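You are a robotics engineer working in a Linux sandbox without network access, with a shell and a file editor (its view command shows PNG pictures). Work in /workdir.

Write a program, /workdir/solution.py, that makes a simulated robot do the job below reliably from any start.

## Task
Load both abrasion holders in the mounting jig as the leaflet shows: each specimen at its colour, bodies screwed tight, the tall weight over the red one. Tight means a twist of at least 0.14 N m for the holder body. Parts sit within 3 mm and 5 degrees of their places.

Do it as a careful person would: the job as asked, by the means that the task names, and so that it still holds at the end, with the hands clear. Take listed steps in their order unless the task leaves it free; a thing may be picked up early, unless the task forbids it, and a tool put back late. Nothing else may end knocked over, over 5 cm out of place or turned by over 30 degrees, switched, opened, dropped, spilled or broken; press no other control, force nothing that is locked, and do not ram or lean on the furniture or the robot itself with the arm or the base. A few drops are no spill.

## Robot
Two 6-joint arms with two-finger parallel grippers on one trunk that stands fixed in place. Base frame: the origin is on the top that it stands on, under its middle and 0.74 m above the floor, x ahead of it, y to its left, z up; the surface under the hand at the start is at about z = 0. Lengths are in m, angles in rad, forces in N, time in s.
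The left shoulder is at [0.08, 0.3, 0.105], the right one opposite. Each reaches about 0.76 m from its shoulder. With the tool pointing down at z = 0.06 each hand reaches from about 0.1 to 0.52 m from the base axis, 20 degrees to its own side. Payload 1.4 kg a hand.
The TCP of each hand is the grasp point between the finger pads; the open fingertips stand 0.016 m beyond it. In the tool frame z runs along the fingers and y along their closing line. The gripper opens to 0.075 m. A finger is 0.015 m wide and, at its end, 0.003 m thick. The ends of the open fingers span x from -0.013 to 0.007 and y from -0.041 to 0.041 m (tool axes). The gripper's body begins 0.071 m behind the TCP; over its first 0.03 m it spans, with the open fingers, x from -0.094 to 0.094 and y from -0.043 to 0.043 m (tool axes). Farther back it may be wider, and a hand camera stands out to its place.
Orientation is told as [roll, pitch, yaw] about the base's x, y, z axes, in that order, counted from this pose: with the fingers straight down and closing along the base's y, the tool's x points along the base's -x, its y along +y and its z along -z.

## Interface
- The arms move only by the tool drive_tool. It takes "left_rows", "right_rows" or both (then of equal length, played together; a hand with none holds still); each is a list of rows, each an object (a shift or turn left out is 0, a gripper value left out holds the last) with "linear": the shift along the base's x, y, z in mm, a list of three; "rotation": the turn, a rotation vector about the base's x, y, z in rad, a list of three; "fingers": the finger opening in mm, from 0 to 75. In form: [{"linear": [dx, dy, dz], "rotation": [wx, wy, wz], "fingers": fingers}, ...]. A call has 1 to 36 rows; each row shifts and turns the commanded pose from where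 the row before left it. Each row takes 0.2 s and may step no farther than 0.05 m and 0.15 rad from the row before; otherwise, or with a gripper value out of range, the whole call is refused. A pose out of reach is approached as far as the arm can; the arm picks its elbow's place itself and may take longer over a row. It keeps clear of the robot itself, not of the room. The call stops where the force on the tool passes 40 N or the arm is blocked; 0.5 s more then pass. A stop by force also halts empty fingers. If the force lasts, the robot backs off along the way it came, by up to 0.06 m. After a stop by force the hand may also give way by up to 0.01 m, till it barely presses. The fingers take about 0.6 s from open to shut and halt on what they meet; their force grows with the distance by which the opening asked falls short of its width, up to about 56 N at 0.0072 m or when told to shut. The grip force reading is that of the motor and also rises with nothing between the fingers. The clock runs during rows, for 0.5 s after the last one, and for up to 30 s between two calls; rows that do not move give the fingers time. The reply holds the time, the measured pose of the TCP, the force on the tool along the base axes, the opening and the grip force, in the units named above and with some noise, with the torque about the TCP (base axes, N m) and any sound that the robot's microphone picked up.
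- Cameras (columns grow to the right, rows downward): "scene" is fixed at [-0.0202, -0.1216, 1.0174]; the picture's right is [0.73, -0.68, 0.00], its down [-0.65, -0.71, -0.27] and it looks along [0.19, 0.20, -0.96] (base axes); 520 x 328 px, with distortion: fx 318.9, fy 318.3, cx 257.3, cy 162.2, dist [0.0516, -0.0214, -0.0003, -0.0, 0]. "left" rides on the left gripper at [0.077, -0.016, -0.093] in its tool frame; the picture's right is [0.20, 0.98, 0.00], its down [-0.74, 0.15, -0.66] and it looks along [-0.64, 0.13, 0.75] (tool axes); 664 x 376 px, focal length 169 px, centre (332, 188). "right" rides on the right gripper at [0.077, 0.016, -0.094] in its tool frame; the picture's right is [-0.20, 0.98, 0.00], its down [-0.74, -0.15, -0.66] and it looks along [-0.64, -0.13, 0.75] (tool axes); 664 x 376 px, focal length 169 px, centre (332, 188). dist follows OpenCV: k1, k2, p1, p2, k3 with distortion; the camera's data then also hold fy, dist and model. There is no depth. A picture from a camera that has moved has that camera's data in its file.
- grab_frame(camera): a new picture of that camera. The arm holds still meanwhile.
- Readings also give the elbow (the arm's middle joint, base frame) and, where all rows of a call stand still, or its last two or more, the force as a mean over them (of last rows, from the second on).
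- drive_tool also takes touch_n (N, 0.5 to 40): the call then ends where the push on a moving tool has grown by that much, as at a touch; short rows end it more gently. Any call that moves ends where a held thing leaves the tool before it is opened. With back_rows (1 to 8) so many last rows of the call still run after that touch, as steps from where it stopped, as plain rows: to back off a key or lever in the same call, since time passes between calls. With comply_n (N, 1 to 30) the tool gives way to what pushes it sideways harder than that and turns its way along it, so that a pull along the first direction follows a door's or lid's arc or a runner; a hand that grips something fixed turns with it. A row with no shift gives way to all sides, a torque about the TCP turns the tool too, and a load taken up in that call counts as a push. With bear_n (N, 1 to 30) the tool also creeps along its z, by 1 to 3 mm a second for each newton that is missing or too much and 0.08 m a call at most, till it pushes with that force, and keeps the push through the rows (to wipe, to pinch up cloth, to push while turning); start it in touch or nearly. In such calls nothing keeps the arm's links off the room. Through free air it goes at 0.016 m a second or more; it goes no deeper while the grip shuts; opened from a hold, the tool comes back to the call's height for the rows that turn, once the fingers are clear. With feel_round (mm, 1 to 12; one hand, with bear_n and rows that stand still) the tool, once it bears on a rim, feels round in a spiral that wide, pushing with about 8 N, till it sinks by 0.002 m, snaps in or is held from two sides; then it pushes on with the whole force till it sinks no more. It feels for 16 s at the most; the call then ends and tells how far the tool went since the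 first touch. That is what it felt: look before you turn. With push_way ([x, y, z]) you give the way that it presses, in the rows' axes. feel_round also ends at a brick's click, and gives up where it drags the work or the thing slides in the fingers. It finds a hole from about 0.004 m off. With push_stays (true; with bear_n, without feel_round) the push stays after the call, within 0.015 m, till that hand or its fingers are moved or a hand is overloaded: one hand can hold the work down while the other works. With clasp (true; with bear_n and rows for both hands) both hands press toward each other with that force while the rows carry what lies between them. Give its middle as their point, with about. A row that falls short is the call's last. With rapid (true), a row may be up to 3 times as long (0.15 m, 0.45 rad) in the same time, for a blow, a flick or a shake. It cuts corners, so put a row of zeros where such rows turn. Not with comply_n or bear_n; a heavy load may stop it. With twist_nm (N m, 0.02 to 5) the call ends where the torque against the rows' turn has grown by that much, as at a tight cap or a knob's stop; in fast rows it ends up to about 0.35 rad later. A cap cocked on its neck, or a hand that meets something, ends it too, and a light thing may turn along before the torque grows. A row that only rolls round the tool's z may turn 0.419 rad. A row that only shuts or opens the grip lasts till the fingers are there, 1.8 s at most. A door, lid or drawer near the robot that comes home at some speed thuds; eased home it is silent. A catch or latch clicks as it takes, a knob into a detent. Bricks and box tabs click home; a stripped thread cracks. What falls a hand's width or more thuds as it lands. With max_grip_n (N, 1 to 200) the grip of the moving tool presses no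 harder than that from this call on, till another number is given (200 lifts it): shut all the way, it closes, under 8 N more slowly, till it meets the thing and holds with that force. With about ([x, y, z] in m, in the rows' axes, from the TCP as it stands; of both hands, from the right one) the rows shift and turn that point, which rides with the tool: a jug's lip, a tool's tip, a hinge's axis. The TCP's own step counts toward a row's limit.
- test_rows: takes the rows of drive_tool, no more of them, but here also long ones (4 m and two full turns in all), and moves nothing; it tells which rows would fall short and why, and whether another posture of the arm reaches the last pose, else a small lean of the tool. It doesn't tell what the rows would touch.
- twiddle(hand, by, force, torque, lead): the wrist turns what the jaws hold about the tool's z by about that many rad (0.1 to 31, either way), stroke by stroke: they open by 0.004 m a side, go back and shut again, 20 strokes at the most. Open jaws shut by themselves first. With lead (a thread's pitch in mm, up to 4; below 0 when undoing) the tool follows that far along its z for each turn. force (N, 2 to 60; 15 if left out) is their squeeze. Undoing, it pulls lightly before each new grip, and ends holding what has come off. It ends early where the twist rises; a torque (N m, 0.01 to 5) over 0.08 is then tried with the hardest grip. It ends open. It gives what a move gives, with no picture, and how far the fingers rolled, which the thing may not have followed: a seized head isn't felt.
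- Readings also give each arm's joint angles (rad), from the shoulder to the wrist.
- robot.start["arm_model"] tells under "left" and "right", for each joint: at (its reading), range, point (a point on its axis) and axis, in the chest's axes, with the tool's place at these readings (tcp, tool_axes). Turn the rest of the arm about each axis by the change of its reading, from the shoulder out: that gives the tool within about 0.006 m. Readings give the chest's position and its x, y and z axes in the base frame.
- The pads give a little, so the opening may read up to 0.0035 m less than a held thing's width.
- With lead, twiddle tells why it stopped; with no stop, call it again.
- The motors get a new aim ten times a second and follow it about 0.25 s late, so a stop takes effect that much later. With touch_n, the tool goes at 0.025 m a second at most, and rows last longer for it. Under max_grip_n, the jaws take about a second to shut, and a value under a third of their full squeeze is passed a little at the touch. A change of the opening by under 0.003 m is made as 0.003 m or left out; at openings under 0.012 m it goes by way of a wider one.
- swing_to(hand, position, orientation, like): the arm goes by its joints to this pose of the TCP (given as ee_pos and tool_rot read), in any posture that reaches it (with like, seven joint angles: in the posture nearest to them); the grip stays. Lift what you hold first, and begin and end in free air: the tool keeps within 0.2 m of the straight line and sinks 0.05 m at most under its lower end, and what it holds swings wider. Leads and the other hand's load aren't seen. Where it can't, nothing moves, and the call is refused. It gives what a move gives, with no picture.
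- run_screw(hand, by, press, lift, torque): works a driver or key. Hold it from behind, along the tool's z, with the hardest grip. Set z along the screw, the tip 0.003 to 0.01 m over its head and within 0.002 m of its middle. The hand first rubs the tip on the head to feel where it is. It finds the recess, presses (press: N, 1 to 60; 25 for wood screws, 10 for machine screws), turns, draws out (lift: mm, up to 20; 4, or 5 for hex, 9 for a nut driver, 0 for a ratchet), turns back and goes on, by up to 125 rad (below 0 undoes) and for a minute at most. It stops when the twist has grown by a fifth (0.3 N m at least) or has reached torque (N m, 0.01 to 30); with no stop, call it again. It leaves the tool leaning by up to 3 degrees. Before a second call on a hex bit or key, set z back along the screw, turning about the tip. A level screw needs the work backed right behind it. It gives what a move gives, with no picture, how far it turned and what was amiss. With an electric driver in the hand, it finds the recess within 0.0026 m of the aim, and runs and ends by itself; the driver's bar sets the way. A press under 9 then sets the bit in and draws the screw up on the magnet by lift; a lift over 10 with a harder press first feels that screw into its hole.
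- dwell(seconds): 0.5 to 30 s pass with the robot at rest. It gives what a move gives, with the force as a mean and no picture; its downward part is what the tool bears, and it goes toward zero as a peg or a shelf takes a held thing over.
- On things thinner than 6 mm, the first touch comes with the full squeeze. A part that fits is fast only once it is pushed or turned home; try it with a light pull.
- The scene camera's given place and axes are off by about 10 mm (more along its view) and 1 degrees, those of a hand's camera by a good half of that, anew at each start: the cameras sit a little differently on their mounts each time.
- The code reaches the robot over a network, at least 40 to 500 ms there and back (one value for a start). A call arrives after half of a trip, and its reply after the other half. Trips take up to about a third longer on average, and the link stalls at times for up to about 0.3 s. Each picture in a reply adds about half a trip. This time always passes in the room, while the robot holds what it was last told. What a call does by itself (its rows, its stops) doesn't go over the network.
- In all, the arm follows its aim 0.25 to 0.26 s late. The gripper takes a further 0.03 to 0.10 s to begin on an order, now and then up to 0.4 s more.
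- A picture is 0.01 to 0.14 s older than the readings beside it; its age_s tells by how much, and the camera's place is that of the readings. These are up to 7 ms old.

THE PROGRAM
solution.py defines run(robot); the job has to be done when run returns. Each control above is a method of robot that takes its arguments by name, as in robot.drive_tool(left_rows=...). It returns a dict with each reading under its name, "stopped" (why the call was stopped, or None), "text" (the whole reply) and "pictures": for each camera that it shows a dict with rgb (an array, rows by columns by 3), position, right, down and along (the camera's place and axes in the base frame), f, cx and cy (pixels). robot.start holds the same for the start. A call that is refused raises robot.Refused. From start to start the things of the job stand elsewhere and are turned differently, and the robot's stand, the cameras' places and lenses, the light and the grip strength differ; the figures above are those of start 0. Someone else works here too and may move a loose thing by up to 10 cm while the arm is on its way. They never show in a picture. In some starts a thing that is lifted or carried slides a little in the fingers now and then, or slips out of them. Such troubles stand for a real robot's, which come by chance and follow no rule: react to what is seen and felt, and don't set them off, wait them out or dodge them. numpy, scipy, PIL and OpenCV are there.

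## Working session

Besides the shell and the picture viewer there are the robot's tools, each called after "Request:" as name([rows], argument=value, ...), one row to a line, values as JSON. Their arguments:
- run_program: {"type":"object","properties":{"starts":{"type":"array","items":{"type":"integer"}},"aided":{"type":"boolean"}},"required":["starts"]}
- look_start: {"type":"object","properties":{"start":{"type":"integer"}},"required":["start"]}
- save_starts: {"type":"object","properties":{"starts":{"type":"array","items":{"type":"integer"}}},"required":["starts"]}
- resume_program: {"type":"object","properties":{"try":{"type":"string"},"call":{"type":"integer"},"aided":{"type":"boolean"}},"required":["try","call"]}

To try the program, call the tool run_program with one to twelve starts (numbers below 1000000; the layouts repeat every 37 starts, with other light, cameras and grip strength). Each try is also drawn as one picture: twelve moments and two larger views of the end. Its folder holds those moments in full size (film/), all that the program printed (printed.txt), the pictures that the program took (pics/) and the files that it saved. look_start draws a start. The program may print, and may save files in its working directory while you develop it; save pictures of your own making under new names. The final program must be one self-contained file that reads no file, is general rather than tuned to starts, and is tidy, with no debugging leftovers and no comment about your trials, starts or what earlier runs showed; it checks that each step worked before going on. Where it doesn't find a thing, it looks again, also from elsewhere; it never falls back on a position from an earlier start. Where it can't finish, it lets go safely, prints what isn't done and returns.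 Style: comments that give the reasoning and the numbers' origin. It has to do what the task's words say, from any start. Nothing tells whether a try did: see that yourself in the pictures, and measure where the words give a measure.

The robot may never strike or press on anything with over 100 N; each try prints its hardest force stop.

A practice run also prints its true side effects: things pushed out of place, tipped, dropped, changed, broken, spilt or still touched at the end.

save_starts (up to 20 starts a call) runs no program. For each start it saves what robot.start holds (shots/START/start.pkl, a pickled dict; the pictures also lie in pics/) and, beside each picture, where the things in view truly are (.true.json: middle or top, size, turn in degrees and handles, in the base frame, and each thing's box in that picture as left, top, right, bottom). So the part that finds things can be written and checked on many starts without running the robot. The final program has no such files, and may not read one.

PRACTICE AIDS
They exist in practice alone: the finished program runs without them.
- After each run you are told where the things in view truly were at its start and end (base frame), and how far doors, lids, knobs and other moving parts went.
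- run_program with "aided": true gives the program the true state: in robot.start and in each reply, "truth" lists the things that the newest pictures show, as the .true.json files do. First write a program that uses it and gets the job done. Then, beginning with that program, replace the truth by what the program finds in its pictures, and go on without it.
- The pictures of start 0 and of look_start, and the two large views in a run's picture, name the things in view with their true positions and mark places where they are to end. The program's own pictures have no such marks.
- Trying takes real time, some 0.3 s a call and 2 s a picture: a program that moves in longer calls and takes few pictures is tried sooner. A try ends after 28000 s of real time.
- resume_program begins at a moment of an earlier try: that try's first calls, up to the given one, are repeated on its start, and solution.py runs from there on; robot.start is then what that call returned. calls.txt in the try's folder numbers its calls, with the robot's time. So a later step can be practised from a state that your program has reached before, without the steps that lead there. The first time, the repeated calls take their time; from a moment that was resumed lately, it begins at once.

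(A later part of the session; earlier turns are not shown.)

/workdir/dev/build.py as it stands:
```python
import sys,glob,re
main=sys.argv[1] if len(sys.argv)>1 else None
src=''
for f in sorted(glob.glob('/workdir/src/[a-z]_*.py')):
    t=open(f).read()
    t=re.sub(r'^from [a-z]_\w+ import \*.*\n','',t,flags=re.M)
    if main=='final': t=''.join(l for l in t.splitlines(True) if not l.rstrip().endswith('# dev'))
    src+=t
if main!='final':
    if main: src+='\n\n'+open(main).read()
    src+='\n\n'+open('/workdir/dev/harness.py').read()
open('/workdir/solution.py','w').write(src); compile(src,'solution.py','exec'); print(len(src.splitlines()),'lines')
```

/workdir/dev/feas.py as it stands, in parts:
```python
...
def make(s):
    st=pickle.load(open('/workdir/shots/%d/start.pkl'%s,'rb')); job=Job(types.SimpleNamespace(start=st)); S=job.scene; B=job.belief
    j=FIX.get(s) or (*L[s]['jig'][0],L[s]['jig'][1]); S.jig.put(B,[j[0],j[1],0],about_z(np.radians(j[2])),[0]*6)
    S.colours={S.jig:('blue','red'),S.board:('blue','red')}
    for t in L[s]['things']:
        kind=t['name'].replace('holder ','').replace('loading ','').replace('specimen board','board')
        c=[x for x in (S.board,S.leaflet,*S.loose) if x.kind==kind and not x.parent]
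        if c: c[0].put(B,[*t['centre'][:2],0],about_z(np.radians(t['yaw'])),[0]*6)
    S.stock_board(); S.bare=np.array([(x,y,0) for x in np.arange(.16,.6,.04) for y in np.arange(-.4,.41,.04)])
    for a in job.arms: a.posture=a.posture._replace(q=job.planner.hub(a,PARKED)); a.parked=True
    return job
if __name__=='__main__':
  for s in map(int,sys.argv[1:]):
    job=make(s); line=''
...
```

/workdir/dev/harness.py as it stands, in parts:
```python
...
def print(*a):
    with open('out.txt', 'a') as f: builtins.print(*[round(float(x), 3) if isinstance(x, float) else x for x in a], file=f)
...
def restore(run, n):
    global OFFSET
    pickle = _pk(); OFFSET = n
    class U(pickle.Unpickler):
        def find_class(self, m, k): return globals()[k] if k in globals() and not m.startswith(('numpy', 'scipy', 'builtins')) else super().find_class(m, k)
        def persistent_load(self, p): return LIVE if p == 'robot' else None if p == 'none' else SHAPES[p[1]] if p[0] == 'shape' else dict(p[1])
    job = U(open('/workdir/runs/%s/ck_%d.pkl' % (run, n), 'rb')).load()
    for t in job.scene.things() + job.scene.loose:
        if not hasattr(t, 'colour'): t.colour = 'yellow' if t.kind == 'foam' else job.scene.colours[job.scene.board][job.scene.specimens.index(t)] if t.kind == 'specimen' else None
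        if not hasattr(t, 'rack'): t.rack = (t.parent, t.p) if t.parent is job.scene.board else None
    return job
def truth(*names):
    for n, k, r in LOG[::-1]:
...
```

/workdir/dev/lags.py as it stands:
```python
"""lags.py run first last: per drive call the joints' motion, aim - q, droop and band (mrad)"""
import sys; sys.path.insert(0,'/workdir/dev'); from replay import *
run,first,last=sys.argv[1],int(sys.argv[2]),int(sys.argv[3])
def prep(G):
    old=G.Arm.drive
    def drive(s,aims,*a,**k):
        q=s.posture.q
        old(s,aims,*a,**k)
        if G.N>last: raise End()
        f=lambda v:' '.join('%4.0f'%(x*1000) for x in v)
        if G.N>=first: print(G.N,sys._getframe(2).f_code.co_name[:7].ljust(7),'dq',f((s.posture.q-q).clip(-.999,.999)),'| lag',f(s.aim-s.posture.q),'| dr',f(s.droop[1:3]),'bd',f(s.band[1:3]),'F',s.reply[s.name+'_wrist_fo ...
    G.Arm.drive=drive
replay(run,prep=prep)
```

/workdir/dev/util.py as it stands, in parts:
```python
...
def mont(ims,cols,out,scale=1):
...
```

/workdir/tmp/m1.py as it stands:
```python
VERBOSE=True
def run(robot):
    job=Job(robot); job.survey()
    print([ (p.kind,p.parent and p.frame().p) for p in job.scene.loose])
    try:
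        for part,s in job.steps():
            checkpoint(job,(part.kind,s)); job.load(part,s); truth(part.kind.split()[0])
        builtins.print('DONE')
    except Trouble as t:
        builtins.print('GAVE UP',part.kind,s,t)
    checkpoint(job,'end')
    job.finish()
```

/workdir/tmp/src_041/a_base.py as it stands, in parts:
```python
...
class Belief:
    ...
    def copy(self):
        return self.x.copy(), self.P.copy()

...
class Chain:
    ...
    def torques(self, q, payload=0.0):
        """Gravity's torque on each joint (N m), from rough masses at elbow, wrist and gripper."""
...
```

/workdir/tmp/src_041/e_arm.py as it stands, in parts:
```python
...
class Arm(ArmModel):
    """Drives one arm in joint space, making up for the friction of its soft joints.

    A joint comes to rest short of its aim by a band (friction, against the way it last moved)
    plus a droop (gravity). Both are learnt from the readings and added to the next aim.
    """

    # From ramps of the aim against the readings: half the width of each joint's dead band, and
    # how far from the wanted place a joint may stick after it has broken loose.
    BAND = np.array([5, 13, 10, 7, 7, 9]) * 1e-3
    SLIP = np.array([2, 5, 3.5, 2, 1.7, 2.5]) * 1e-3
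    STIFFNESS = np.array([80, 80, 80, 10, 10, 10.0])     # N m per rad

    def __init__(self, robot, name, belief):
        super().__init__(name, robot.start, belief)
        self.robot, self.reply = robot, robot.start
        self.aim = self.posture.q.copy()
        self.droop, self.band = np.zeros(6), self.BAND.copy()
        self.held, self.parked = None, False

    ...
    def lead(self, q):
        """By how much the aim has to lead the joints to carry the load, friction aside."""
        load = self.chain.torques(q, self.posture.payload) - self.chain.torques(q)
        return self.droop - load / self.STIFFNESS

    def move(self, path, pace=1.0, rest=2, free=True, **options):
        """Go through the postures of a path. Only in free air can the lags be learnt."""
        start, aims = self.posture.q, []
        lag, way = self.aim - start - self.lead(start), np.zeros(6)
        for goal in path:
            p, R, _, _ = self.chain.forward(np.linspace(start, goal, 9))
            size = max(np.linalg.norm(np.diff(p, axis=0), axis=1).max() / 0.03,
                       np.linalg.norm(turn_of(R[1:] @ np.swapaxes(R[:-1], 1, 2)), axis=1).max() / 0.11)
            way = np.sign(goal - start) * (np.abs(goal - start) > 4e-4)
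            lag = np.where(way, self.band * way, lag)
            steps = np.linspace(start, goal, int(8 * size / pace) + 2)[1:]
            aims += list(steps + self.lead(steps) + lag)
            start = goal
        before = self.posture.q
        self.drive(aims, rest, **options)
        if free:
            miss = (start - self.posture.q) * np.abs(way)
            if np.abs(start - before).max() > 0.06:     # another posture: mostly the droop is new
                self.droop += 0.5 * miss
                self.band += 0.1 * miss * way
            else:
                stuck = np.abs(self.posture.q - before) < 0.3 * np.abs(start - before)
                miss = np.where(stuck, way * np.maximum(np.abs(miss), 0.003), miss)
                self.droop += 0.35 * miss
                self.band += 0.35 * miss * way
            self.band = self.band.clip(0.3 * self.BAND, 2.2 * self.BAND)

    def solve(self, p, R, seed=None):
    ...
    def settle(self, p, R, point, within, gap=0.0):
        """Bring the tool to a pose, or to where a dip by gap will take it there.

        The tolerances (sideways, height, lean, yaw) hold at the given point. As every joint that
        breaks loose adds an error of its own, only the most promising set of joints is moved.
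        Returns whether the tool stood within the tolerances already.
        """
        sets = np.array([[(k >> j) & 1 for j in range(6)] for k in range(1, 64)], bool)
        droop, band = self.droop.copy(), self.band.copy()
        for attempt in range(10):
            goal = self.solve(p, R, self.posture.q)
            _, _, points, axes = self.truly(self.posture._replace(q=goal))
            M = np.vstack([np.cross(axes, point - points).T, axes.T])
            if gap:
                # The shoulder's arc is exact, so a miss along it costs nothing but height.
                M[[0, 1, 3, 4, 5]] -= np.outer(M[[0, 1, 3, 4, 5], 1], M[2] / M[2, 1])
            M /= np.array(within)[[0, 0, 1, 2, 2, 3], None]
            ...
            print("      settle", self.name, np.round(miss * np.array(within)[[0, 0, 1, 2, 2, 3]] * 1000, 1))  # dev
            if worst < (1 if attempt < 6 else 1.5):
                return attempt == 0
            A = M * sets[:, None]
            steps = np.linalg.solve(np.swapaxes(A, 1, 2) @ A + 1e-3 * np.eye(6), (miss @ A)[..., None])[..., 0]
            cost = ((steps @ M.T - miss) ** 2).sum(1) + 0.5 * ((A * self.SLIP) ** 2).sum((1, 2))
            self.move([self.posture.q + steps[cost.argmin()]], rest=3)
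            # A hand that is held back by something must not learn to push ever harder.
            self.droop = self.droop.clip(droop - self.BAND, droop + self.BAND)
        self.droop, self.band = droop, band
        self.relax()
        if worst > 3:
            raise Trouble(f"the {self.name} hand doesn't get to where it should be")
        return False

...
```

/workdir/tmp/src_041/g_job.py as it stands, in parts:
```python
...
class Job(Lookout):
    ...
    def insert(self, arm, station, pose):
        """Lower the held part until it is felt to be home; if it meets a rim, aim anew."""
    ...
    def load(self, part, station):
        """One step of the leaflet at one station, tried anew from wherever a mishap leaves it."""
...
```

```bash
cd /workdir && python - <<'E'
f='src/e_arm.py'; t=open(f).read()
def rep(a,b):
    global t
    assert t.count(a)==1,a
    t=t.replace(a,b)
rep('''    # From ramps of the aim against the readings: half the width of each joint's dead band, and
    # how far from the wanted place a joint may stick after it has broken loose.
    BAND = np.array([5, 13, 10, 7, 7, 9]) * 1e-3
''','''    # From the aims against the readings: half the width of each joint's dead band without load,
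    # the share of its load that adds to the friction, and how far from the wanted place a joint
    # may stick after it has broken loose.
    BAND, DRAG = np.array([4.5, 4.5, 4.5, 7.5, 7.5, 8.5]) * 1e-3, 0.135
''')
rep("self.droop, self.band = np.zeros(6), self.BAND.copy()","self.droop, self.roughness = np.zeros(6), np.ones(6)")
rep('''    def move(self, path''','''    def band(self, q):
        """The usual band in these postures; this arm's is wider by its roughness."""
        return self.BAND + self.DRAG * np.abs(self.chain.torques(q, self.posture.payload)) / self.STIFFNESS

    def move(self, path''')
rep('''            lag = np.where(way, self.band * way, lag)
            steps = np.linspace(start, goal, int(8 * size / pace) + 2)[1:]
            aims += list(steps + self.lead(steps) + lag)
            start = goal
''','''            steps = np.linspace(start, goal, int(8 * size / pace) + 2)[1:]
            lags = np.where(way, self.roughness * self.band(steps) * way, lag)
            aims += list(steps + self.lead(steps) + lags)
            start, lag = goal, lags[-1]
''')
rep('''            if np.abs(start - before).max() > 0.06:     # another posture: mostly the droop is new
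                self.droop += 0.5 * miss
                self.band += 0.1 * miss * way
            else:
                stuck = np.abs(self.posture.q - before) < 0.3 * np.abs(start - before)
                miss = np.where(stuck, way * np.maximum(np.abs(miss), 0.003), miss)
                self.droop += 0.35 * miss
                self.band += 0.35 * miss * way
            self.band = self.band.clip(0.3 * self.BAND, 2.2 * self.BAND)
''','''            if np.abs(start - before).max() > 0.06:     # another posture: mostly the droop is new
                gains = 0.4, 0.1
            else:
                stuck = np.abs(self.posture.q - before) < 0.3 * np.abs(start - before)
                miss, gains = np.where(stuck, way * np.maximum(np.abs(miss), 0.003), miss), (0.35, 0.35)
            self.droop += gains[0] * miss
            self.roughness = (self.roughness + gains[1] * miss * way / self.band(start)).clip(0.5, 2)
''')
rep("droop, band = self.droop.copy(), self.band.copy()","droop, roughness = self.droop.copy(), self.roughness")
rep("self.droop = self.droop.clip(droop - self.BAND, droop + self.BAND)","self.droop = droop + (self.droop - droop).clip(-0.012, 0.012)")
rep("self.droop, self.band = droop, band","self.droop, self.roughness = droop, roughness")
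open(f,'w').write(t)
E
grep -n "band" src/*.py | grep -v e_arm
cat > tmp/f3.py <<'E'
# offline: compare estimators by the error of their predicted lag on joints that moved
import pickle,glob,numpy as np
np.set_printoptions(precision=2,suppress=True,linewidth=200)
ST=np.array([80,80,80,10,10,10.]); runs=[pickle.load(open(f,'rb')) for f in sorted(glob.glob('tmp/fr/*.pkl'))]
def ev(B,mu,gl,gs,decay=0,lo=.5,hi=2):
    E={0:[],1:[]}
    for rows in runs:
        st={a:[np.zeros(6),np.ones(6)] for a in ('left','right')}
        for r in rows:
            if not r['free'] or r['way'] is None: continue
            d,k=st[r['arm']]; w=r['way']; band=B*1e-3+mu*np.abs(r['tq'])/ST
            far=np.abs(r['goal']-r['q0']).max()>.06
            if far:
                f=decay*min(1,np.abs(r['goal']-r['q0']).max()/.5); d*=1-f; k+=(1-k)*f*.5
            lag=r['aim']-r['q']+(r['tq']-r['tq0'])/ST; e=(lag-d-k*band*w)*np.abs(w)
            moved=(r['q']-r['q0'])*w>.002
            E[int(far)].append(np.where(moved,e,np.nan))
            e=np.where(moved,e,w*np.maximum(e*w+.003,0))
            g=gl if far else gs; d+=g[0]*e; k[:]=(k+g[1]*e*w/band).clip(lo,hi)
    return [np.sqrt(np.nanmean(np.square(E[i]),0))*1e3 for i in (0,1)]
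old=np.array([5,13,10,7,7,9.]); new=np.array([4.5,4.5,4.5,7.5,7.5,8.5])
print('old',*ev(old,0,(.5,.1),(.35,.35),lo=.3,hi=2.2))
for gl in ((.5,.1),(.4,.1),(.3,.1),(.3,.2),(.4,.3)):
  for gs in ((.35,.35),(.25,.25),(.35,.15)):
    for dec in (0,.7): print(gl,gs,dec,*ev(new,.135,gl,gs,dec))
E
python tmp/f3.py
```

```text
old [3.15 5.29 7.74 5.05 3.18 3.48] [4.9  8.45 9.45 6.51 6.19 6.21]
(0.5, 0.1) (0.35, 0.35) 0 [3.05 4.7  7.78 5.29 3.26 3.46] [4.88 6.54 9.5  6.45 6.16 6.15]
(0.5, 0.1) (0.35, 0.35) 0.7 [2.65 4.3  6.98 4.99 3.15 3.38] [4.47 5.93 9.1  5.84 5.38 5.93]
(0.5, 0.1) (0.25, 0.25) 0 [2.99 4.53 7.68 5.15 3.16 3.29] [4.84 6.4  9.42 6.33 6.13 6.1 ]
(0.5, 0.1) (0.25, 0.25) 0.7 [2.63 4.19 6.91 4.86 3.15 3.24] [4.46 5.89 9.08 5.78 5.38 5.92]
(0.5, 0.1) (0.35, 0.15) 0 [2.89 4.4  7.5  5.06 3.05 3.18] [4.81 6.24 9.25 6.24 6.04 6.07]
(0.5, 0.1) (0.35, 0.15) 0.7 [2.6  4.15 6.83 4.79 3.21 3.18] [4.45 5.85 8.96 5.73 5.37 5.9 ]
(0.4, 0.1) (0.35, 0.35) 0 [3.   4.7  7.71 5.26 3.22 3.43] [4.8  6.42 9.28 6.31 5.99 6.03]
(0.4, 0.1) (0.35, 0.35) 0.7 [2.68 4.33 7.06 5.01 3.12 3.38] [4.49 5.93 9.12 5.81 5.36 5.94]
(0.4, 0.1) (0.25, 0.25) 0 [2.93 4.52 7.58 5.1  3.11 3.26] [4.76 6.28 9.19 6.19 5.96 5.97]
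(0.4, 0.1) (0.25, 0.25) 0.7 [2.68 4.21 6.99 4.87 3.12 3.25] [4.48 5.89 9.11 5.76 5.36 5.93]
(0.4, 0.1) (0.35, 0.15) 0 [2.85 4.4  7.44 5.02 3.02 3.15] [4.73 6.14 9.05 6.12 5.87 5.95]
(0.4, 0.1) (0.35, 0.15) 0.7 [2.65 4.16 6.92 4.79 3.18 3.19] [4.47 5.86 8.98 5.71 5.35 5.92]
(0.3, 0.1) (0.35, 0.35) 0 [3.01 4.76 7.74 5.26 3.19 3.43] [4.74 6.34 9.11 6.22 5.85 5.95]
(0.3, 0.1) (0.35, 0.35) 0.7 [2.77 4.43 7.23 5.06 3.13 3.42] [4.52 5.96 9.19 5.81 5.36 5.97]
(0.3, 0.1) (0.25, 0.25) 0 [2.93 4.57 7.59 5.09 3.08 3.26] [4.69 6.18 9.01 6.08 5.8  5.89]
(0.3, 0.1) (0.25, 0.25) 0.7 [2.78 4.31 7.19 4.93 3.12 3.3 ] [4.51 5.92 9.19 5.76 5.35 5.96]
(0.3, 0.1) (0.35, 0.15) 0 [2.86 4.46 7.46 5.02 3.01 3.16] [4.67 6.07 8.91 6.04 5.72 5.87]
(0.3, 0.1) (0.35, 0.15) 0.7 [2.74 4.24 7.09 4.84 3.17 3.22] [4.51 5.89 9.05 5.71 5.35 5.94]
(0.3, 0.2) (0.35, 0.35) 0 [2.97 4.67 7.67 5.23 3.2  3.42] [4.73 6.4  9.25 6.25 5.91 5.96]
(0.3, 0.2) (0.35, 0.35) 0.7 [2.82 4.42 7.31 5.08 3.17 3.45] [4.51 6.03 9.25 5.83 5.4  5.97]
(0.3, 0.2) (0.25, 0.25) 0 [2.93 4.52 7.57 5.07 3.12 3.25] [4.7  6.28 9.16 6.13 5.88 5.89]
(0.3, 0.2) (0.25, 0.25) 0.7 [2.83 4.32 7.3  4.96 3.16 3.33] [4.51 6.01 9.25 5.79 5.39 5.97]
(0.3, 0.2) (0.35, 0.15) 0 [2.89 4.48 7.51 5.03 3.12 3.19] [4.7  6.23 9.11 6.13 5.82 5.89]
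(0.3, 0.2) (0.35, 0.15) 0.7 [2.8  4.27 7.24 4.89 3.2  3.25] [4.5  5.98 9.13 5.74 5.38 5.95]
(0.4, 0.3) (0.35, 0.35) 0 [3.02 4.66 7.71 5.28 3.3  3.45] [4.82 6.63 9.64 6.44 6.12 6.07]
(0.4, 0.3) (0.35, 0.35) 0.7 [2.83 4.4  7.3  5.1  3.23 3.46] [4.5  6.11 9.26 5.89 5.46 5.96]
(0.4, 0.3) (0.25, 0.25) 0 [3.   4.55 7.64 5.15 3.24 3.3 ] [4.8  6.56 9.58 6.35 6.11 6.02]
(0.4, 0.3) (0.25, 0.25) 0.7 [2.82 4.32 7.3  4.99 3.23 3.34] [4.5  6.1  9.26 5.85 5.45 5.96]
(0.4, 0.3) (0.35, 0.15) 0 [2.96 4.54 7.62 5.13 3.26 3.26] [4.81 6.52 9.53 6.37 6.07 6.02]
(0.4, 0.3) (0.35, 0.15) 0.7 [2.8  4.31 7.27 4.95 3.27 3.28] [4.49 6.08 9.18 5.82 5.44 5.94]
```

```bash
cd /workdir && python - <<'E'
f='src/e_arm.py'; t=open(f).read()
def rep(a,b):
    global t
    assert t.count(a)==1,a
    t=t.replace(a,b)
rep('''        start, aims = self.posture.q, []
        lag, way''','''        start, aims = self.posture.q, []
        far = np.abs(path[-1] - start).max()
        if free and far > 0.06:     # what was learnt holds near the old posture only
            keep = max(1 - 1.4 * far, 0.3)
            self.droop, self.roughness = keep * self.droop, self.roughness ** ((1 + keep) / 2)
        lag, way''')
rep('''            if np.abs(start - before).max() > 0.06:     # another posture: mostly the droop is new
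                gains = 0.4, 0.1
            else:
                stuck = np.abs(self.posture.q - before) < 0.3 * np.abs(start - before)
                miss, gains = np.where(stuck, way * np.maximum(np.abs(miss), 0.003), miss), (0.35, 0.35)
            self.droop += gains[0] * miss
            self.roughness = (self.roughness + gains[1] * miss * way / self.band(start)).clip(0.5, 2)
''','''            # A joint that has stuck tells only that its lead was too small, not by how much.
            stuck = (np.abs(self.posture.q - before) < 0.3 * np.abs(start - before)) & (far < 0.06)
            miss = np.where(stuck, way * np.maximum(np.abs(miss), 0.004), miss)
            self.droop += 0.45 * miss
            self.roughness = (self.roughness + 0.15 * miss * way / self.band(start)).clip(0.5, 2)
''')
open(f,'w').write(t)
f='dev/harness.py'; t=open(f).read()
rep("    return job\n","    for a in job.arms:\n        if not hasattr(a, 'roughness'): del a.band; a.roughness = np.ones(6); a.droop *= 0\n    return job\n")
open(f,'w').write(t)
E
sed -i "s/s.band\[1:3\]/(s.roughness*s.band(s.posture.q))[1:3]/" dev/lags.py
sed -n 84,118p src/e_arm.py
cat > tmp/t4.py <<'E'
import sys; sys.path.insert(0,'/workdir/dev'); from replay import *
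ims=[]
for run in ('022_start5','023_start0','023_start4','024_start17'):
    st,log=load(run); c=[]
    for i,(n,k,r) in enumerate(log):
        if n=='grab_frame' and isinstance(r,dict):
            for t in r.get('truth') or []:
                if 'spindle' in t['name'] and t.get('tilt',0)>60:
                    P=r['pictures'][k['camera']]; d=np.array(t['centre'])-P['position']; z=d@P['along']
                    u=np.array([d@P['right'],d@P['down']])/z*P['f']+[P['cx'],P['cy']]
                    c.append((np.linalg.norm(d),i,u,r,k['camera'],t))
    c.sort(key=lambda x:x[0])
    for d,i,u,r,cam,t in c[:2]:
        print(run,i,round(d,3),t); im=np.pad(fat(r)['pictures'][cam]['rgb'],((70,70),(70,70),(0,0))); x,y=u.astype(int).clip(0,[663,375])
        ims.append(cv2.resize(im[y:y+140,x:x+140],None,fx=2.5,fy=2.5,interpolation=cv2.INTER_CUBIC))
mont(ims,4,'tmp/a.png',1.0)
E
python tmp/t4.py
```

```text
        p, R, _, _ = self.chain.forward(self.posture.q)
        self.aim = self.posture.q.copy()
        angles = Rotation.from_matrix(R @ FINGERS_DOWN).as_euler("xyz")
        self.call("swing_to", hand=self.name, position=p.tolist(), orientation=angles.tolist())

    def lead(self, q):
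        """By how much the aim has to lead the joints to carry the load, friction aside."""
        load = self.chain.torques(q, self.posture.payload) - self.chain.torques(q)
        return self.droop - load / self.STIFFNESS

    def band(self, q):
        """The usual band in these postures; this arm's is wider by its roughness."""
        return self.BAND + self.DRAG * np.abs(self.chain.torques(q, self.posture.payload)) / self.STIFFNESS

    def move(self, path, pace=1.0, rest=2, free=True, **options):
        """Go through the postures of a path. Only in free air can the lags be learnt."""
        start, aims = self.posture.q, []
        far = np.abs(path[-1] - start).max()
        if free and far > 0.06:     # what was learnt holds near the old posture only
            keep = max(1 - 1.4 * far, 0.3)
            self.droop, self.roughness = keep * self.droop, self.roughness ** ((1 + keep) / 2)
        lag, way = self.aim - start - self.lead(start), np.zeros(6)
        for goal in path:
            p, R, _, _ = self.chain.forward(np.linspace(start, goal, 9))
            size = max(np.linalg.norm(np.diff(p, axis=0), axis=1).max() / 0.03,
                       np.linalg.norm(turn_of(R[1:] @ np.swapaxes(R[:-1], 1, 2)), axis=1).max() / 0.11)
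            way = np.sign(goal - start) * (np.abs(goal - start) > 4e-4)
            steps = np.linspace(start, goal, int(8 * size / pace) + 2)[1:]
            lags = np.where(way, self.roughness * self.band(steps) * way, lag)
            aims += list(steps + self.lead(steps) + lags)
            start, lag = goal, lags[-1]
        before = self.posture.q
        self.drive(aims, rest, **options)
        if free:
            miss = (start - self.posture.q) * np.abs(way)
022_start5 538 0.253 {'name': 'holder spindle', 'centre': [0.481, 0.099, 0.009], 'size': [0.018, 0.018, 0.095], 'yaw': 31.0, 'tilt': 90, 'foot_top_z': [-0.002, 0.021]}
022_start5 540 0.281 {'name': 'holder spindle', 'centre': [0.481, 0.099, 0.009], 'size': [0.018, 0.018, 0.095], 'yaw': 31.0, 'tilt': 90, 'foot_top_z': [-0.002, 0.021]}
023_start0 543 0.209 {'name': 'holder spindle', 'centre': [0.264, 0.415, 0.009], 'size': [0.018, 0.018, 0.095], 'yaw': 77.0, 'tilt': 90, 'foot_top_z': [-0.002, 0.021]}
023_start0 545 0.209 {'name': 'holder spindle', 'centre': [0.264, 0.415, 0.009], 'size': [0.018, 0.018, 0.095], 'yaw': 77.0, 'tilt': 90, 'foot_top_z': [-0.002, 0.021]}
023_start4 725 0.285 {'name': 'holder spindle', 'centre': [0.051, 0.059, 0.009], 'size': [0.018, 0.018, 0.095], 'yaw': -2.0, 'tilt': 90, 'foot_top_z': [-0.002, 0.019]}
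023_start4 753 0.33 {'name': 'holder spindle', 'centre': [0.051, 0.059, 0.009], 'size': [0.018, 0.018, 0.095], 'yaw': -2.0, 'tilt': 90, 'foot_top_z': [-0.002, 0.019]}
024_start17 819 0.249 {'name': 'holder spindle', 'centre': [0.117, -0.165, 0.009], 'size': [0.018, 0.018, 0.095], 'yaw': 175.0, 'tilt': 90, 'foot_top_z': [-0.002, 0.021]}
024_start17 844 0.255 {'name': 'holder spindle', 'centre': [0.117, -0.165, 0.009], 'size': [0.018, 0.018, 0.095], 'yaw': 175.0, 'tilt': 90, 'foot_top_z': [-0.002, 0.021]}
```

View /workdir/tmp/a.png

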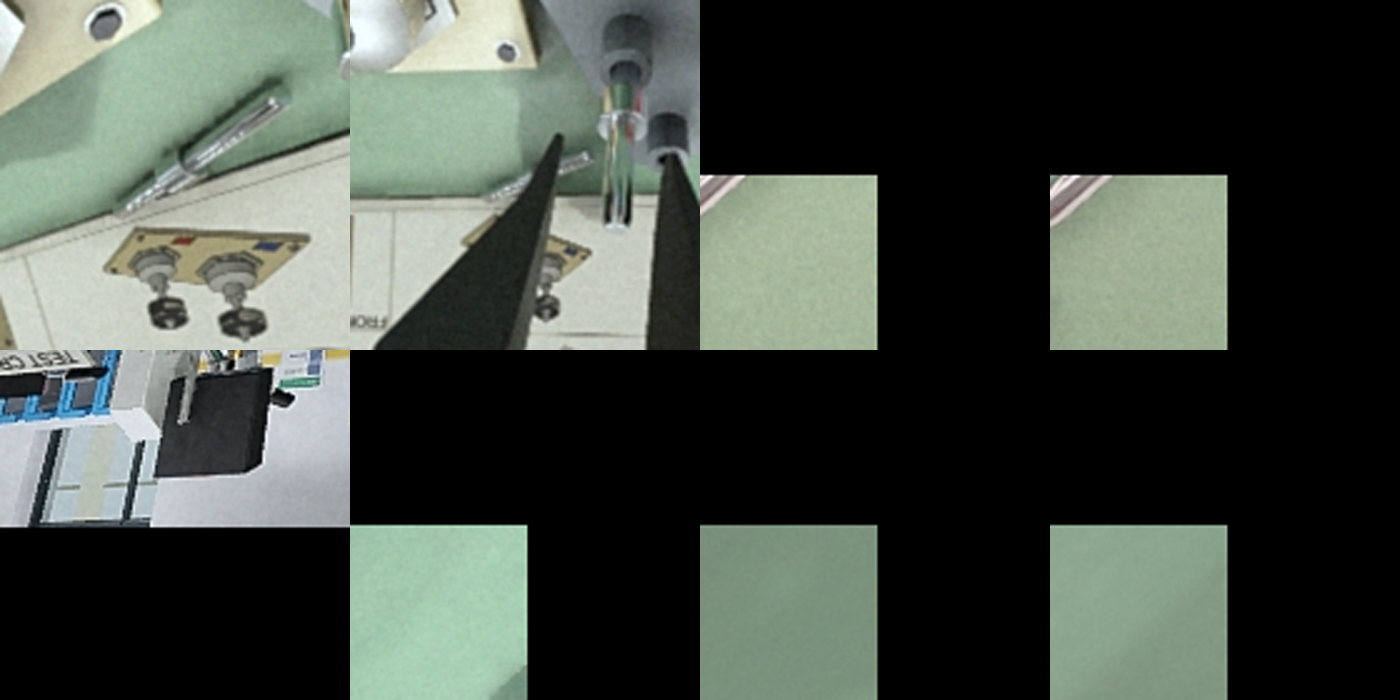

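```bash
cd /workdir && python dev/build.py tmp/m1.py
```

```text
2192 lines
```

Request:
run_program(starts=[27,37,38,40,41,42], aided=true)

```text
start 27: the program ran to its end; ended at 1137 s after 741 calls; force stops 0; side effects: none; picture: runs/042_start27/film.png
truly, at the start (base frame, m): holder ring middle [0.207, -0.008, 0.008], turned -115.0 degrees; blue specimen disc middle [0.388, 0.08, 0.021], turned -79.0 degrees; foam disc middle [0.447, 0.092, 0.022], turned -79.0 degrees; holder insert middle [0.248, -0.09, 0.01], turned 1.0 degrees; holder spindle middle [0.412, -0.04, 0.058], turned -79.0 degrees; low loading weight middle [0.444, -0.283, 0.01], turned 75.0 degrees; holder ring middle [0.339, 0.228, 0.008], turned -93.0 degrees; red specimen disc middle [0.399, 0.021, 0.021], turned -79.0 degrees; foam disc middle [0.458, 0.033, 0.022], turned -79.0 degrees; holder insert middle [0.255, -0.308, 0.01], turned 25.0 degrees; holder spindle middle [0.471, -0.028, 0.058], turned -79.0 degrees; tall loading weight middle [0.391, -0.451, 0.016], turned 90.0 degrees; holder body middle [0.417, -0.188, 0.024], turned 93.0 degrees; holder body middle [0.386, -0.366, 0.024], turned 173.0 degrees; leaflet middle [0.623, -0.177, 0.133], turned -91.0 degrees; specimen board middle [0.429, 0.027, 0.017], turned -79.0 degrees
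truly, at the end (base frame, m): holder ring middle [0.34, -0.245, 0.02], turned 148.0 degrees; foam disc middle [0.34, -0.135, 0.017], turned -106.0 degrees; holder insert middle [0.339, -0.135, 0.029], turned 33.0 degrees; holder spindle middle [0.34, -0.245, 0.094], turned -84.0 degrees; low loading weight middle [0.34, -0.135, 0.111], turned 90.0 degrees; holder ring middle [0.34, -0.135, 0.02], turned -152.0 degrees; foam disc middle [0.34, -0.245, 0.017], turned 157.0 degrees; holder insert middle [0.34, -0.246, 0.029], turned 11.0 degrees; holder spindle middle [0.34, -0.135, 0.094], turned -75.0 degrees; tall loading weight middle [0.34, -0.245, 0.116], turned 135.0 degrees; holder body middle [0.34, -0.135, 0.045], turned 109.0 degrees; holder body middle [0.34, -0.245, 0.044], turned 156.0 degrees
DONE
calls 741 pictures 188 real 1579s cpu 108s

start 37: the program ran to its end; ended at 2146 s after 1132 calls; force stops 0; side effects: none; picture: runs/042_start37/film.png
truly, at the start (base frame, m): holder ring middle [0.172, 0.38, 0.008], turned -178.0 degrees; blue specimen disc middle [0.353, 0.408, 0.021], turned -91.0 degrees; foam disc middle [0.413, 0.407, 0.022], turned -91.0 degrees; holder insert middle [0.186, -0.195, 0.01], turned 155.0 degrees; holder spindle middle [0.35, 0.286, 0.058], turned -91.0 degrees; low loading weight middle [0.38, -0.102, 0.01], turned -99.0 degrees; holder ring middle [0.145, 0.185, 0.008], turned -128.0 degrees; red specimen disc middle [0.352, 0.348, 0.021], turned -91.0 degrees; foam disc middle [0.412, 0.347, 0.022], turned -91.0 degrees; holder insert middle [0.144, 0.032, 0.01], turned 72.0 degrees; holder spindle middle [0.41, 0.285, 0.058], turned -91.0 degrees; tall loading weight middle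 [0.294, -0.097, 0.016], turned -47.0 degrees; holder body middle [0.17, -0.076, 0.024], turned -55.0 degrees; holder body middle [0.369, 0.017, 0.024], turned 97.0 degrees; specimen board middle [0.382, 0.347, 0.017], turned -91.0 degrees; leaflet middle [0.579, 0.11, 0.133], turned -90.0 degrees
truly, at the end (base frame, m): holder ring middle [0.29, 0.165, 0.02], turned 31.0 degrees; blue specimen disc middle [0.288, 0.165, 0.022], turned -126.0 degrees; foam disc middle [0.292, 0.165, 0.023], turned -149.0 degrees; holder insert middle [0.186, -0.195, 0.01], turned 155.0 degrees; holder spindle middle [0.35, 0.286, 0.058], turned -91.0 degrees; low loading weight middle [0.38, -0.102, 0.01], turned -99.0 degrees; holder ring middle [0.29, 0.055, 0.02], turned 150.0 degrees; foam disc middle [0.289, 0.056, 0.017], turned 167.0 degrees; holder insert middle [0.16, 0.121, 0.01], turned 83.0 degrees; holder spindle middle [0.41, 0.285, 0.058], turned -91.0 degrees; tall loading weight middle [0.294, -0.097, 0.016], turned -47.0 degrees; holder body middle [0.17, -0.076, 0.024], turned -55.0 degrees; holder body middle [0.369, 0.017, 0.024], turned 97.0 degrees; specimen board middle [0.382, 0.347, 0.017], turned -91.0 degrees
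GAVE UP insert 0 the insert doesn't go into its place
calls 1132 pictures 256 real 3135s cpu 98s

start 38: the program ran to its end; ended at 1067 s after 741 calls; force stops 0; side effects: none; picture: runs/042_start38/film.png
truly, at the start (base frame, m): holder ring middle [0.287, 0.289, 0.008], turned 46.0 degrees; blue specimen disc middle [0.387, 0.379, 0.021], turned -94.0 degrees; foam disc middle [0.446, 0.375, 0.022], turned -94.0 degrees; holder insert middle [0.489, -0.213, 0.01], turned -48.0 degrees; holder spindle middle [0.378, 0.257, 0.058], turned -94.0 degrees; low loading weight middle [0.455, 0.148, 0.01], turned -162.0 degrees; holder ring middle [0.207, 0.11, 0.008], turned 33.0 degrees; red specimen disc middle [0.383, 0.319, 0.021], turned -94.0 degrees; foam disc middle [0.442, 0.315, 0.022], turned -94.0 degrees; holder insert middle [0.173, -0.026, 0.01], turned -22.0 degrees; holder spindle middle [0.439, 0.254, 0.058], turned -94.0 degrees; tall loading weight middle [0.46, -0.073, 0.016], turned -154.0 degrees; holder body middle [0.336, -0.068, 0.024], turned -47.0 degrees; holder body middle [0.304, -0.259, 0.024], turned -34.0 degrees; specimen board middle [0.412, 0.317, 0.017], turned -94.0 degrees; leaflet middle [0.616, 0.137, 0.133], turned -90.0 degrees
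truly, at the end (base frame, m): holder ring middle [0.34, 0.165, 0.02], turned -32.0 degrees; holder spindle middle [0.34, 0.165, 0.094], turned -120.0 degrees; low loading weight middle [0.34, 0.165, 0.111], turned -147.0 degrees; holder ring middle [0.34, 0.055, 0.02], turned 28.0 degrees; holder spindle middle [0.34, 0.055, 0.094], turned -135.0 degrees; tall loading weight middle [0.34, 0.055, 0.116], turned -120.0 degrees; holder body middle [0.34, 0.165, 0.045], turned -35.0 degrees; holder body middle [0.34, 0.055, 0.045], turned 3.0 degrees; specimen board middle [0.413, 0.317, 0.017], turned -94.0 degrees
DONE
calls 741 pictures 179 real 1505s cpu 94s

start 40: the program ran to its end; ended at 1917 s after 1100 calls; force stops 0; side effects: none; picture: runs/042_start40/film.png
truly, at the start (base frame, m): holder ring middle [0.195, 0.186, 0.008], turned 156.0 degrees; blue specimen disc middle [0.268, 0.439, 0.021], turned -73.0 degrees; foam disc middle [0.326, 0.457, 0.022], turned -73.0 degrees; holder insert middle [0.324, -0.037, 0.01], turned -89.0 degrees; holder spindle middle [0.303, 0.322, 0.058], turned -73.0 degrees; low loading weight middle [0.464, -0.004, 0.01], turned -139.0 degrees; holder ring middle [0.416, 0.186, 0.008], turned 122.0 degrees; red specimen disc middle [0.285, 0.382, 0.021], turned -73.0 degrees; foam disc middle [0.343, 0.399, 0.022], turned -73.0 degrees; holder insert middle [0.367, -0.15, 0.01], turned 50.0 degrees; holder spindle middle [0.361, 0.34, 0.058], turned -73.0 degrees; tall loading weight middle [0.444, -0.113, 0.016], turned -157.0 degrees; holder body middle [0.577, -0.217, 0.024], turned 76.0 degrees; holder body middle [0.153, 0.057, 0.024], turned -158.0 degrees; specimen board middle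 [0.314, 0.39, 0.017], turned -73.0 degrees; leaflet middle [0.619, 0.135, 0.133], turned -92.0 degrees
truly, at the end (base frame, m): holder insert middle [0.34, 0.164, 0.029], turned -103.0 degrees; holder spindle middle [0.303, 0.322, 0.058], turned -73.0 degrees; low loading weight middle [0.464, -0.004, 0.01], turned -139.0 degrees; holder ring middle [0.34, 0.165, 0.02], turned 148.0 degrees; holder insert middle [0.281, -0.201, 0.01], turned 0.0 degrees; holder spindle middle [0.361, 0.34, 0.058], turned -73.0 degrees; tall loading weight middle [0.444, -0.113, 0.016], turned -157.0 degrees; holder body middle [0.577, -0.217, 0.024], turned 76.0 degrees; holder body middle [0.153, 0.057, 0.024], turned -158.0 degrees; specimen board middle [0.314, 0.39, 0.017], turned -73.0 degrees
GAVE UP insert 1 the insert doesn't go into its place
calls 1100 pictures 243 real 2850s cpu 105s

start 41: the program ran to its end; ended at 1194 s after 766 calls; force stops 0; side effects: none; picture: runs/042_start41/film.png
truly, at the start (base frame, m): holder ring middle [0.375, 0.33, 0.008], turned -131.0 degrees; blue specimen disc middle [0.39, 0.201, 0.021], turned -99.0 degrees; foam disc middle [0.45, 0.192, 0.022], turned -99.0 degrees; holder insert middle [0.113, -0.18, 0.01], turned -57.0 degrees; holder spindle middle [0.372, 0.081, 0.058], turned -99.0 degrees; low loading weight middle [0.357, -0.418, 0.01], turned 135.0 degrees; holder ring middle [0.229, 0.017, 0.008], turned 3.0 degrees; red specimen disc middle [0.381, 0.142, 0.021], turned -99.0 degrees; foam disc middle [0.44, 0.133, 0.022], turned -99.0 degrees; holder insert middle [0.251, -0.103, 0.01], turned 64.0 degrees; holder spindle middle [0.431, 0.072, 0.058], turned -99.0 degrees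; tall loading weight middle [0.2, -0.376, 0.016], turned 86.0 degrees; holder body middle [0.368, -0.25, 0.024], turned -99.0 degrees; holder body middle [0.449, -0.018, 0.024], turned -38.0 degrees; specimen board middle [0.411, 0.137, 0.017], turned -99.0 degrees; leaflet middle [0.615, -0.123, 0.133], turned -89.0 degrees
truly, at the end (base frame, m): holder ring middle [0.34, -0.035, 0.02], turned 148.0 degrees; holder spindle middle [0.34, -0.035, 0.094], turned -135.0 degrees; low loading weight middle [0.34, -0.035, 0.111], turned -150.0 degrees; holder ring middle [0.34, -0.145, 0.02], turned -32.0 degrees; holder spindle middle [0.34, -0.145, 0.094], turned -135.0 degrees; tall loading weight middle [0.341, -0.145, 0.116], turned 175.0 degrees; holder body middle [0.34, -0.145, 0.045], turned -72.0 degrees; holder body middle [0.34, -0.035, 0.045], turned -26.0 degrees
DONE
calls 766 pictures 182 real 1644s cpu 98s

start 42: the program ran to its end; ended at 1321 s after 709 calls; force stops 0; side effects: none; picture: runs/042_start42/film.png
truly, at the start (base frame, m): holder ring middle [0.179, 0.156, 0.008], turned -32.0 degrees; blue specimen disc middle [0.334, 0.285, 0.021], turned -75.0 degrees; foam disc middle [0.392, 0.3, 0.022], turned -75.0 degrees; holder insert middle [0.37, -0.301, 0.01], turned -179.0 degrees; holder spindle middle [0.366, 0.167, 0.058], turned -75.0 degrees; low loading weight middle [0.455, -0.107, 0.01], turned 90.0 degrees; holder ring middle [0.267, 0.421, 0.008], turned 39.0 degrees; red specimen disc middle [0.35, 0.227, 0.021], turned -75.0 degrees; foam disc middle [0.408, 0.243, 0.022], turned -75.0 degrees; holder insert middle [0.231, -0.085, 0.01], turned -176.0 degrees; holder spindle middle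 [0.424, 0.183, 0.058], turned -75.0 degrees; tall loading weight middle [0.487, -0.294, 0.016], turned -37.0 degrees; holder body middle [0.211, -0.199, 0.024], turned 83.0 degrees; holder body middle [0.371, -0.201, 0.024], turned 62.0 degrees; specimen board middle [0.379, 0.235, 0.017], turned -75.0 degrees; leaflet middle [0.609, -0.011, 0.133], turned -88.0 degrees
truly, at the end (base frame, m): holder ring middle [0.34, -0.045, 0.02], turned -32.0 degrees; holder spindle middle [0.34, -0.045, 0.094], turned -105.0 degrees; low loading weight middle [0.34, 0.065, 0.111], turned 120.0 degrees; holder ring middle [0.34, 0.065, 0.02], turned -92.0 degrees; holder spindle middle [0.34, 0.065, 0.094], turned -91.0 degrees; tall loading weight middle [0.34, -0.045, 0.116], turned -7.0 degrees; holder body middle [0.34, 0.065, 0.045], turned 106.0 degrees; holder body middle [0.34, -0.045, 0.045], turned 95.0 degrees; specimen board middle [0.378, 0.235, 0.017], turned -75.0 degrees
DONE
calls 709 pictures 180 real 1696s cpu 99s
```

```bash
cd /workdir; grep -n -v "^      fit\|settle" runs/042_start37/out.txt | sed -n 10,75p | cut -c1-150; echo; grep -n -v "^      fit\|settle" runs/042_start40/out.txt | sed -n 20,100p | cut -c1-150
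```

```text
60:== ck 54 ('ring', 0)
61:  choose ring 0 left 0.476 take 0.444 tilt 0.0 0 0.008 None
70:   gripped ring 0.044 56.3
84:    dipped ring 1.649 [0.016 1.114] [-0.007 -0.004] [-2.3, 0.8, 2.4]
88:    placed ring True -0.0 0.495
89:      TRUE holder ring {'centre': [0.29, 0.165, 0.02], 'yaw': 29.0, 'tilt': 0, 'foot_top_z': [0.012, 0.028]}
90:      TRUE holder ring {'centre': [0.145, 0.185, 0.008], 'yaw': -128.0, 'tilt': 0, 'foot_top_z': [0.0, 0.016]}
91:== ck 84 ('ring', 1)
92:  choose ring 1 left 0.583 take 0.578 tilt 0.0 0 0.008 None
107:   gripped ring 0.043 55.8
115:    dipped ring -0.699 [-0.559  0.325] [ 0.    -0.001] [-2.8, 3.8, 2.6]
118:    placed ring True 0.0 0.39
119:      TRUE holder ring {'centre': [0.29, 0.165, 0.02], 'yaw': 29.0, 'tilt': 0, 'foot_top_z': [0.012, 0.028]}
120:      TRUE holder ring {'centre': [0.29, 0.055, 0.02], 'yaw': 150.0, 'tilt': 0, 'foot_top_z': [0.012, 0.028]}
121:== ck 110 ('specimen', 0)
122:  choose specimen 0 left 0.565 take 0.564 tilt 0.0 0 0.008 None
136:   gripped specimen 0.037 2.4
143:      WIDE 0 ring 1.06 94 2.7
157:    placed specimen True 2.0 0.0
160:    shown 0.73046875
163:    tamped specimen 15.976
164:    tamped specimen 14.963
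165:    tamped specimen 14.583
166:    tamped specimen 13.238
167:specimen: the specimen doesn't lie flat
170:    shown 0.98030597
173:    tamped specimen 15.066
174:    tamped specimen 14.932
175:    tamped specimen 12.558
176:    tamped specimen 11.114
177:specimen: the specimen doesn't lie flat
180:    shown 0.81380206
183:    tamped specimen 15.95
184:    tamped specimen 13.938
185:    tamped specimen 13.522
186:    tamped specimen 12.318
187:specimen: the specimen doesn't lie flat
189:    shown 1.0
192:    tamped specimen 13.357
193:    tamped specimen 12.568
194:    tamped specimen 10.106
195:    tamped specimen 9.645
196:specimen: the specimen doesn't lie flat
199:    shown 0.87976074
202:    tamped specimen 15.179
203:    tamped specimen 15.38
204:    tamped specimen 13.554
205:    tamped specimen 12.969
206:specimen: the specimen doesn't lie flat
208:    shown 1.0
211:    tamped specimen 13.028
212:    tamped specimen 12.669
213:    tamped specimen 10.137
214:    tamped specimen 9.276
215:specimen: the specimen doesn't lie flat
217:    shown 1.0
221:    tamped specimen 14.353
222:    tamped specimen 14.227
223:    tamped specimen 14.209
224:    tamped specimen 13.447
225:specimen: the specimen doesn't lie flat
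228:    shown 0.82670087
231:    tamped specimen 6.368
232:      TRUE blue specimen disc {'centre': [0.287, 0.165, 0.022], 'yaw': -128.0, 'tilt': 27, 'foot_top_z': [0.009, 0.035]}
233:      TRUE red specimen disc {'centre': [0.352, 0.348, 0.021], 'yaw': -91.0, 'tilt': 0, 'foot_top_z': [0.02, 0.022]}
234:      TRUE specimen board {'centre': [0.382, 0.347, 0.017], 'yaw': -91.0, 'tilt': 0, 'foot_top_z': [0.0, 0.034]}

106:   gripped ring 0.044 57.5
118:    dipped ring -0.238 [-0.889 -0.155] [0.002 0.008] [-4.3, 5.3, 1.7]
121:    placed ring True 0.0 0.403
122:      TRUE holder ring {'centre': [0.34, 0.055, 0.02], 'yaw': 90.0, 'tilt': 0, 'foot_top_z': [0.012, 0.028]}
123:      TRUE holder ring {'centre': [0.34, 0.165, 0.02], 'yaw': 150.0, 'tilt': 0, 'foot_top_z': [0.012, 0.028]}
124:== ck 112 ('specimen', 0)
125:  choose specimen 0 left 0.565 take 0.564 tilt 0.0 0 0.008 None
140:   gripped specimen 0.037 2.3
176:    placed specimen True 2.0 0.0
178:    shown 1.0
181:    tamped specimen 6.534
182:      TRUE blue specimen disc {'centre': [0.341, 0.165, 0.015], 'yaw': -134.0, 'tilt': 0, 'foot_top_z': [0.014, 0.016]}
183:      TRUE red specimen disc {'centre': [0.285, 0.382, 0.021], 'yaw': -73.0, 'tilt': 0, 'foot_top_z': [0.02, 0.022]}
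184:      TRUE specimen board {'centre': [0.314, 0.39, 0.017], 'yaw': -73.0, 'tilt': 0, 'foot_top_z': [0.0, 0.034]}
185:== ck 157 ('specimen', 1)
186:  choose specimen 1 left 0.593 take 0.591 tilt 0.0 0 0.008 None
200:   gripped specimen 0.037 2.4
206:      WIDE 0 ring 0.96 99 1.8
218:    placed specimen True 2.0 0.0
220:    shown 0.74121094
223:    tamped specimen 16.77
224:    tamped specimen 15.098
225:    tamped specimen 14.245
226:    tamped specimen 8.996
227:specimen: the specimen doesn't lie flat
229:    shown 0.7916667
232:    tamped specimen 16.246
233:    tamped specimen 9.431
234:    tamped specimen 8.419
235:    tamped specimen 9.027
236:specimen: the specimen doesn't lie flat
238:    shown 0.86816406
241:    tamped specimen 16.129
242:    tamped specimen 14.38
243:    tamped specimen 12.53
244:    tamped specimen 11.81
245:specimen: the specimen doesn't lie flat
248:    shown 0.9145508
251:    tamped specimen 16.56
252:    tamped specimen 14.09
253:    tamped specimen 13.612
254:    tamped specimen 13.147
255:specimen: the specimen doesn't lie flat
257:    shown 0.9904785
260:    tamped specimen 14.988
261:    tamped specimen 13.138
262:    tamped specimen 11.472
263:    tamped specimen 10.988
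264:specimen: the specimen doesn't lie flat
267:    shown 1.0
270:    tamped specimen 14.75
271:    tamped specimen 13.824
272:    tamped specimen 11.416
273:    tamped specimen 11.06
274:specimen: the specimen doesn't lie flat
276:    shown 1.0
279:    tamped specimen 13.479
280:    tamped specimen 9.553
281:    tamped specimen 9.515
282:    tamped specimen 9.447
283:specimen: the specimen doesn't lie flat
285:    shown 0.93619794
288:    tamped specimen 8.564
289:    tamped specimen 6.762
290:      TRUE blue specimen disc {'centre': [0.341, 0.165, 0.015], 'yaw': -134.0, 'tilt': 0, 'foot_top_z': [0.014, 0.016]}
291:      TRUE red specimen disc {'centre': [0.337, 0.056, 0.022], 'yaw': -158.0, 'tilt': 31, 'foot_top_z': [0.008, 0.037]}
292:      TRUE specimen board {'centre': [0.314, 0.39, 0.017], 'yaw': -73.0, 'tilt': 0, 'foot_top_z': [0.0, 0.034]}
293:== ck 343 ('foam', 0)
294:  choose foam 0 left 0.481 take 0.48 tilt 0.0 0 0.008 None
303:   gripped foam 0.035 2.4
323:    placed foam True 4.0 0.0
326:    shown 0.0
329:    tamped foam 8.841
330:      TRUE foam disc {'centre': [0.34, 0.164, 0.017], 'yaw': -136.0, 'tilt': 0, 'foot_top_z': [0.016, 0.019]}
331:      TRUE foam disc {'centre': [0.343, 0.399, 0.022], 'yaw': -73.0, 'tilt': 0, 'foot_top_z': [0.02, 0.023]}
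332:== ck 378 ('foam', 1)
333:  choose foam 1 left 0.631 take 0.63 tilt 0.0 0 0.008 None
347:   gripped foam 0.035 2.5
363:      WIDE 0 ring 1.10 100 2.0
364:    placed foam True 4.0 0.0
366:    shown 0.0
```

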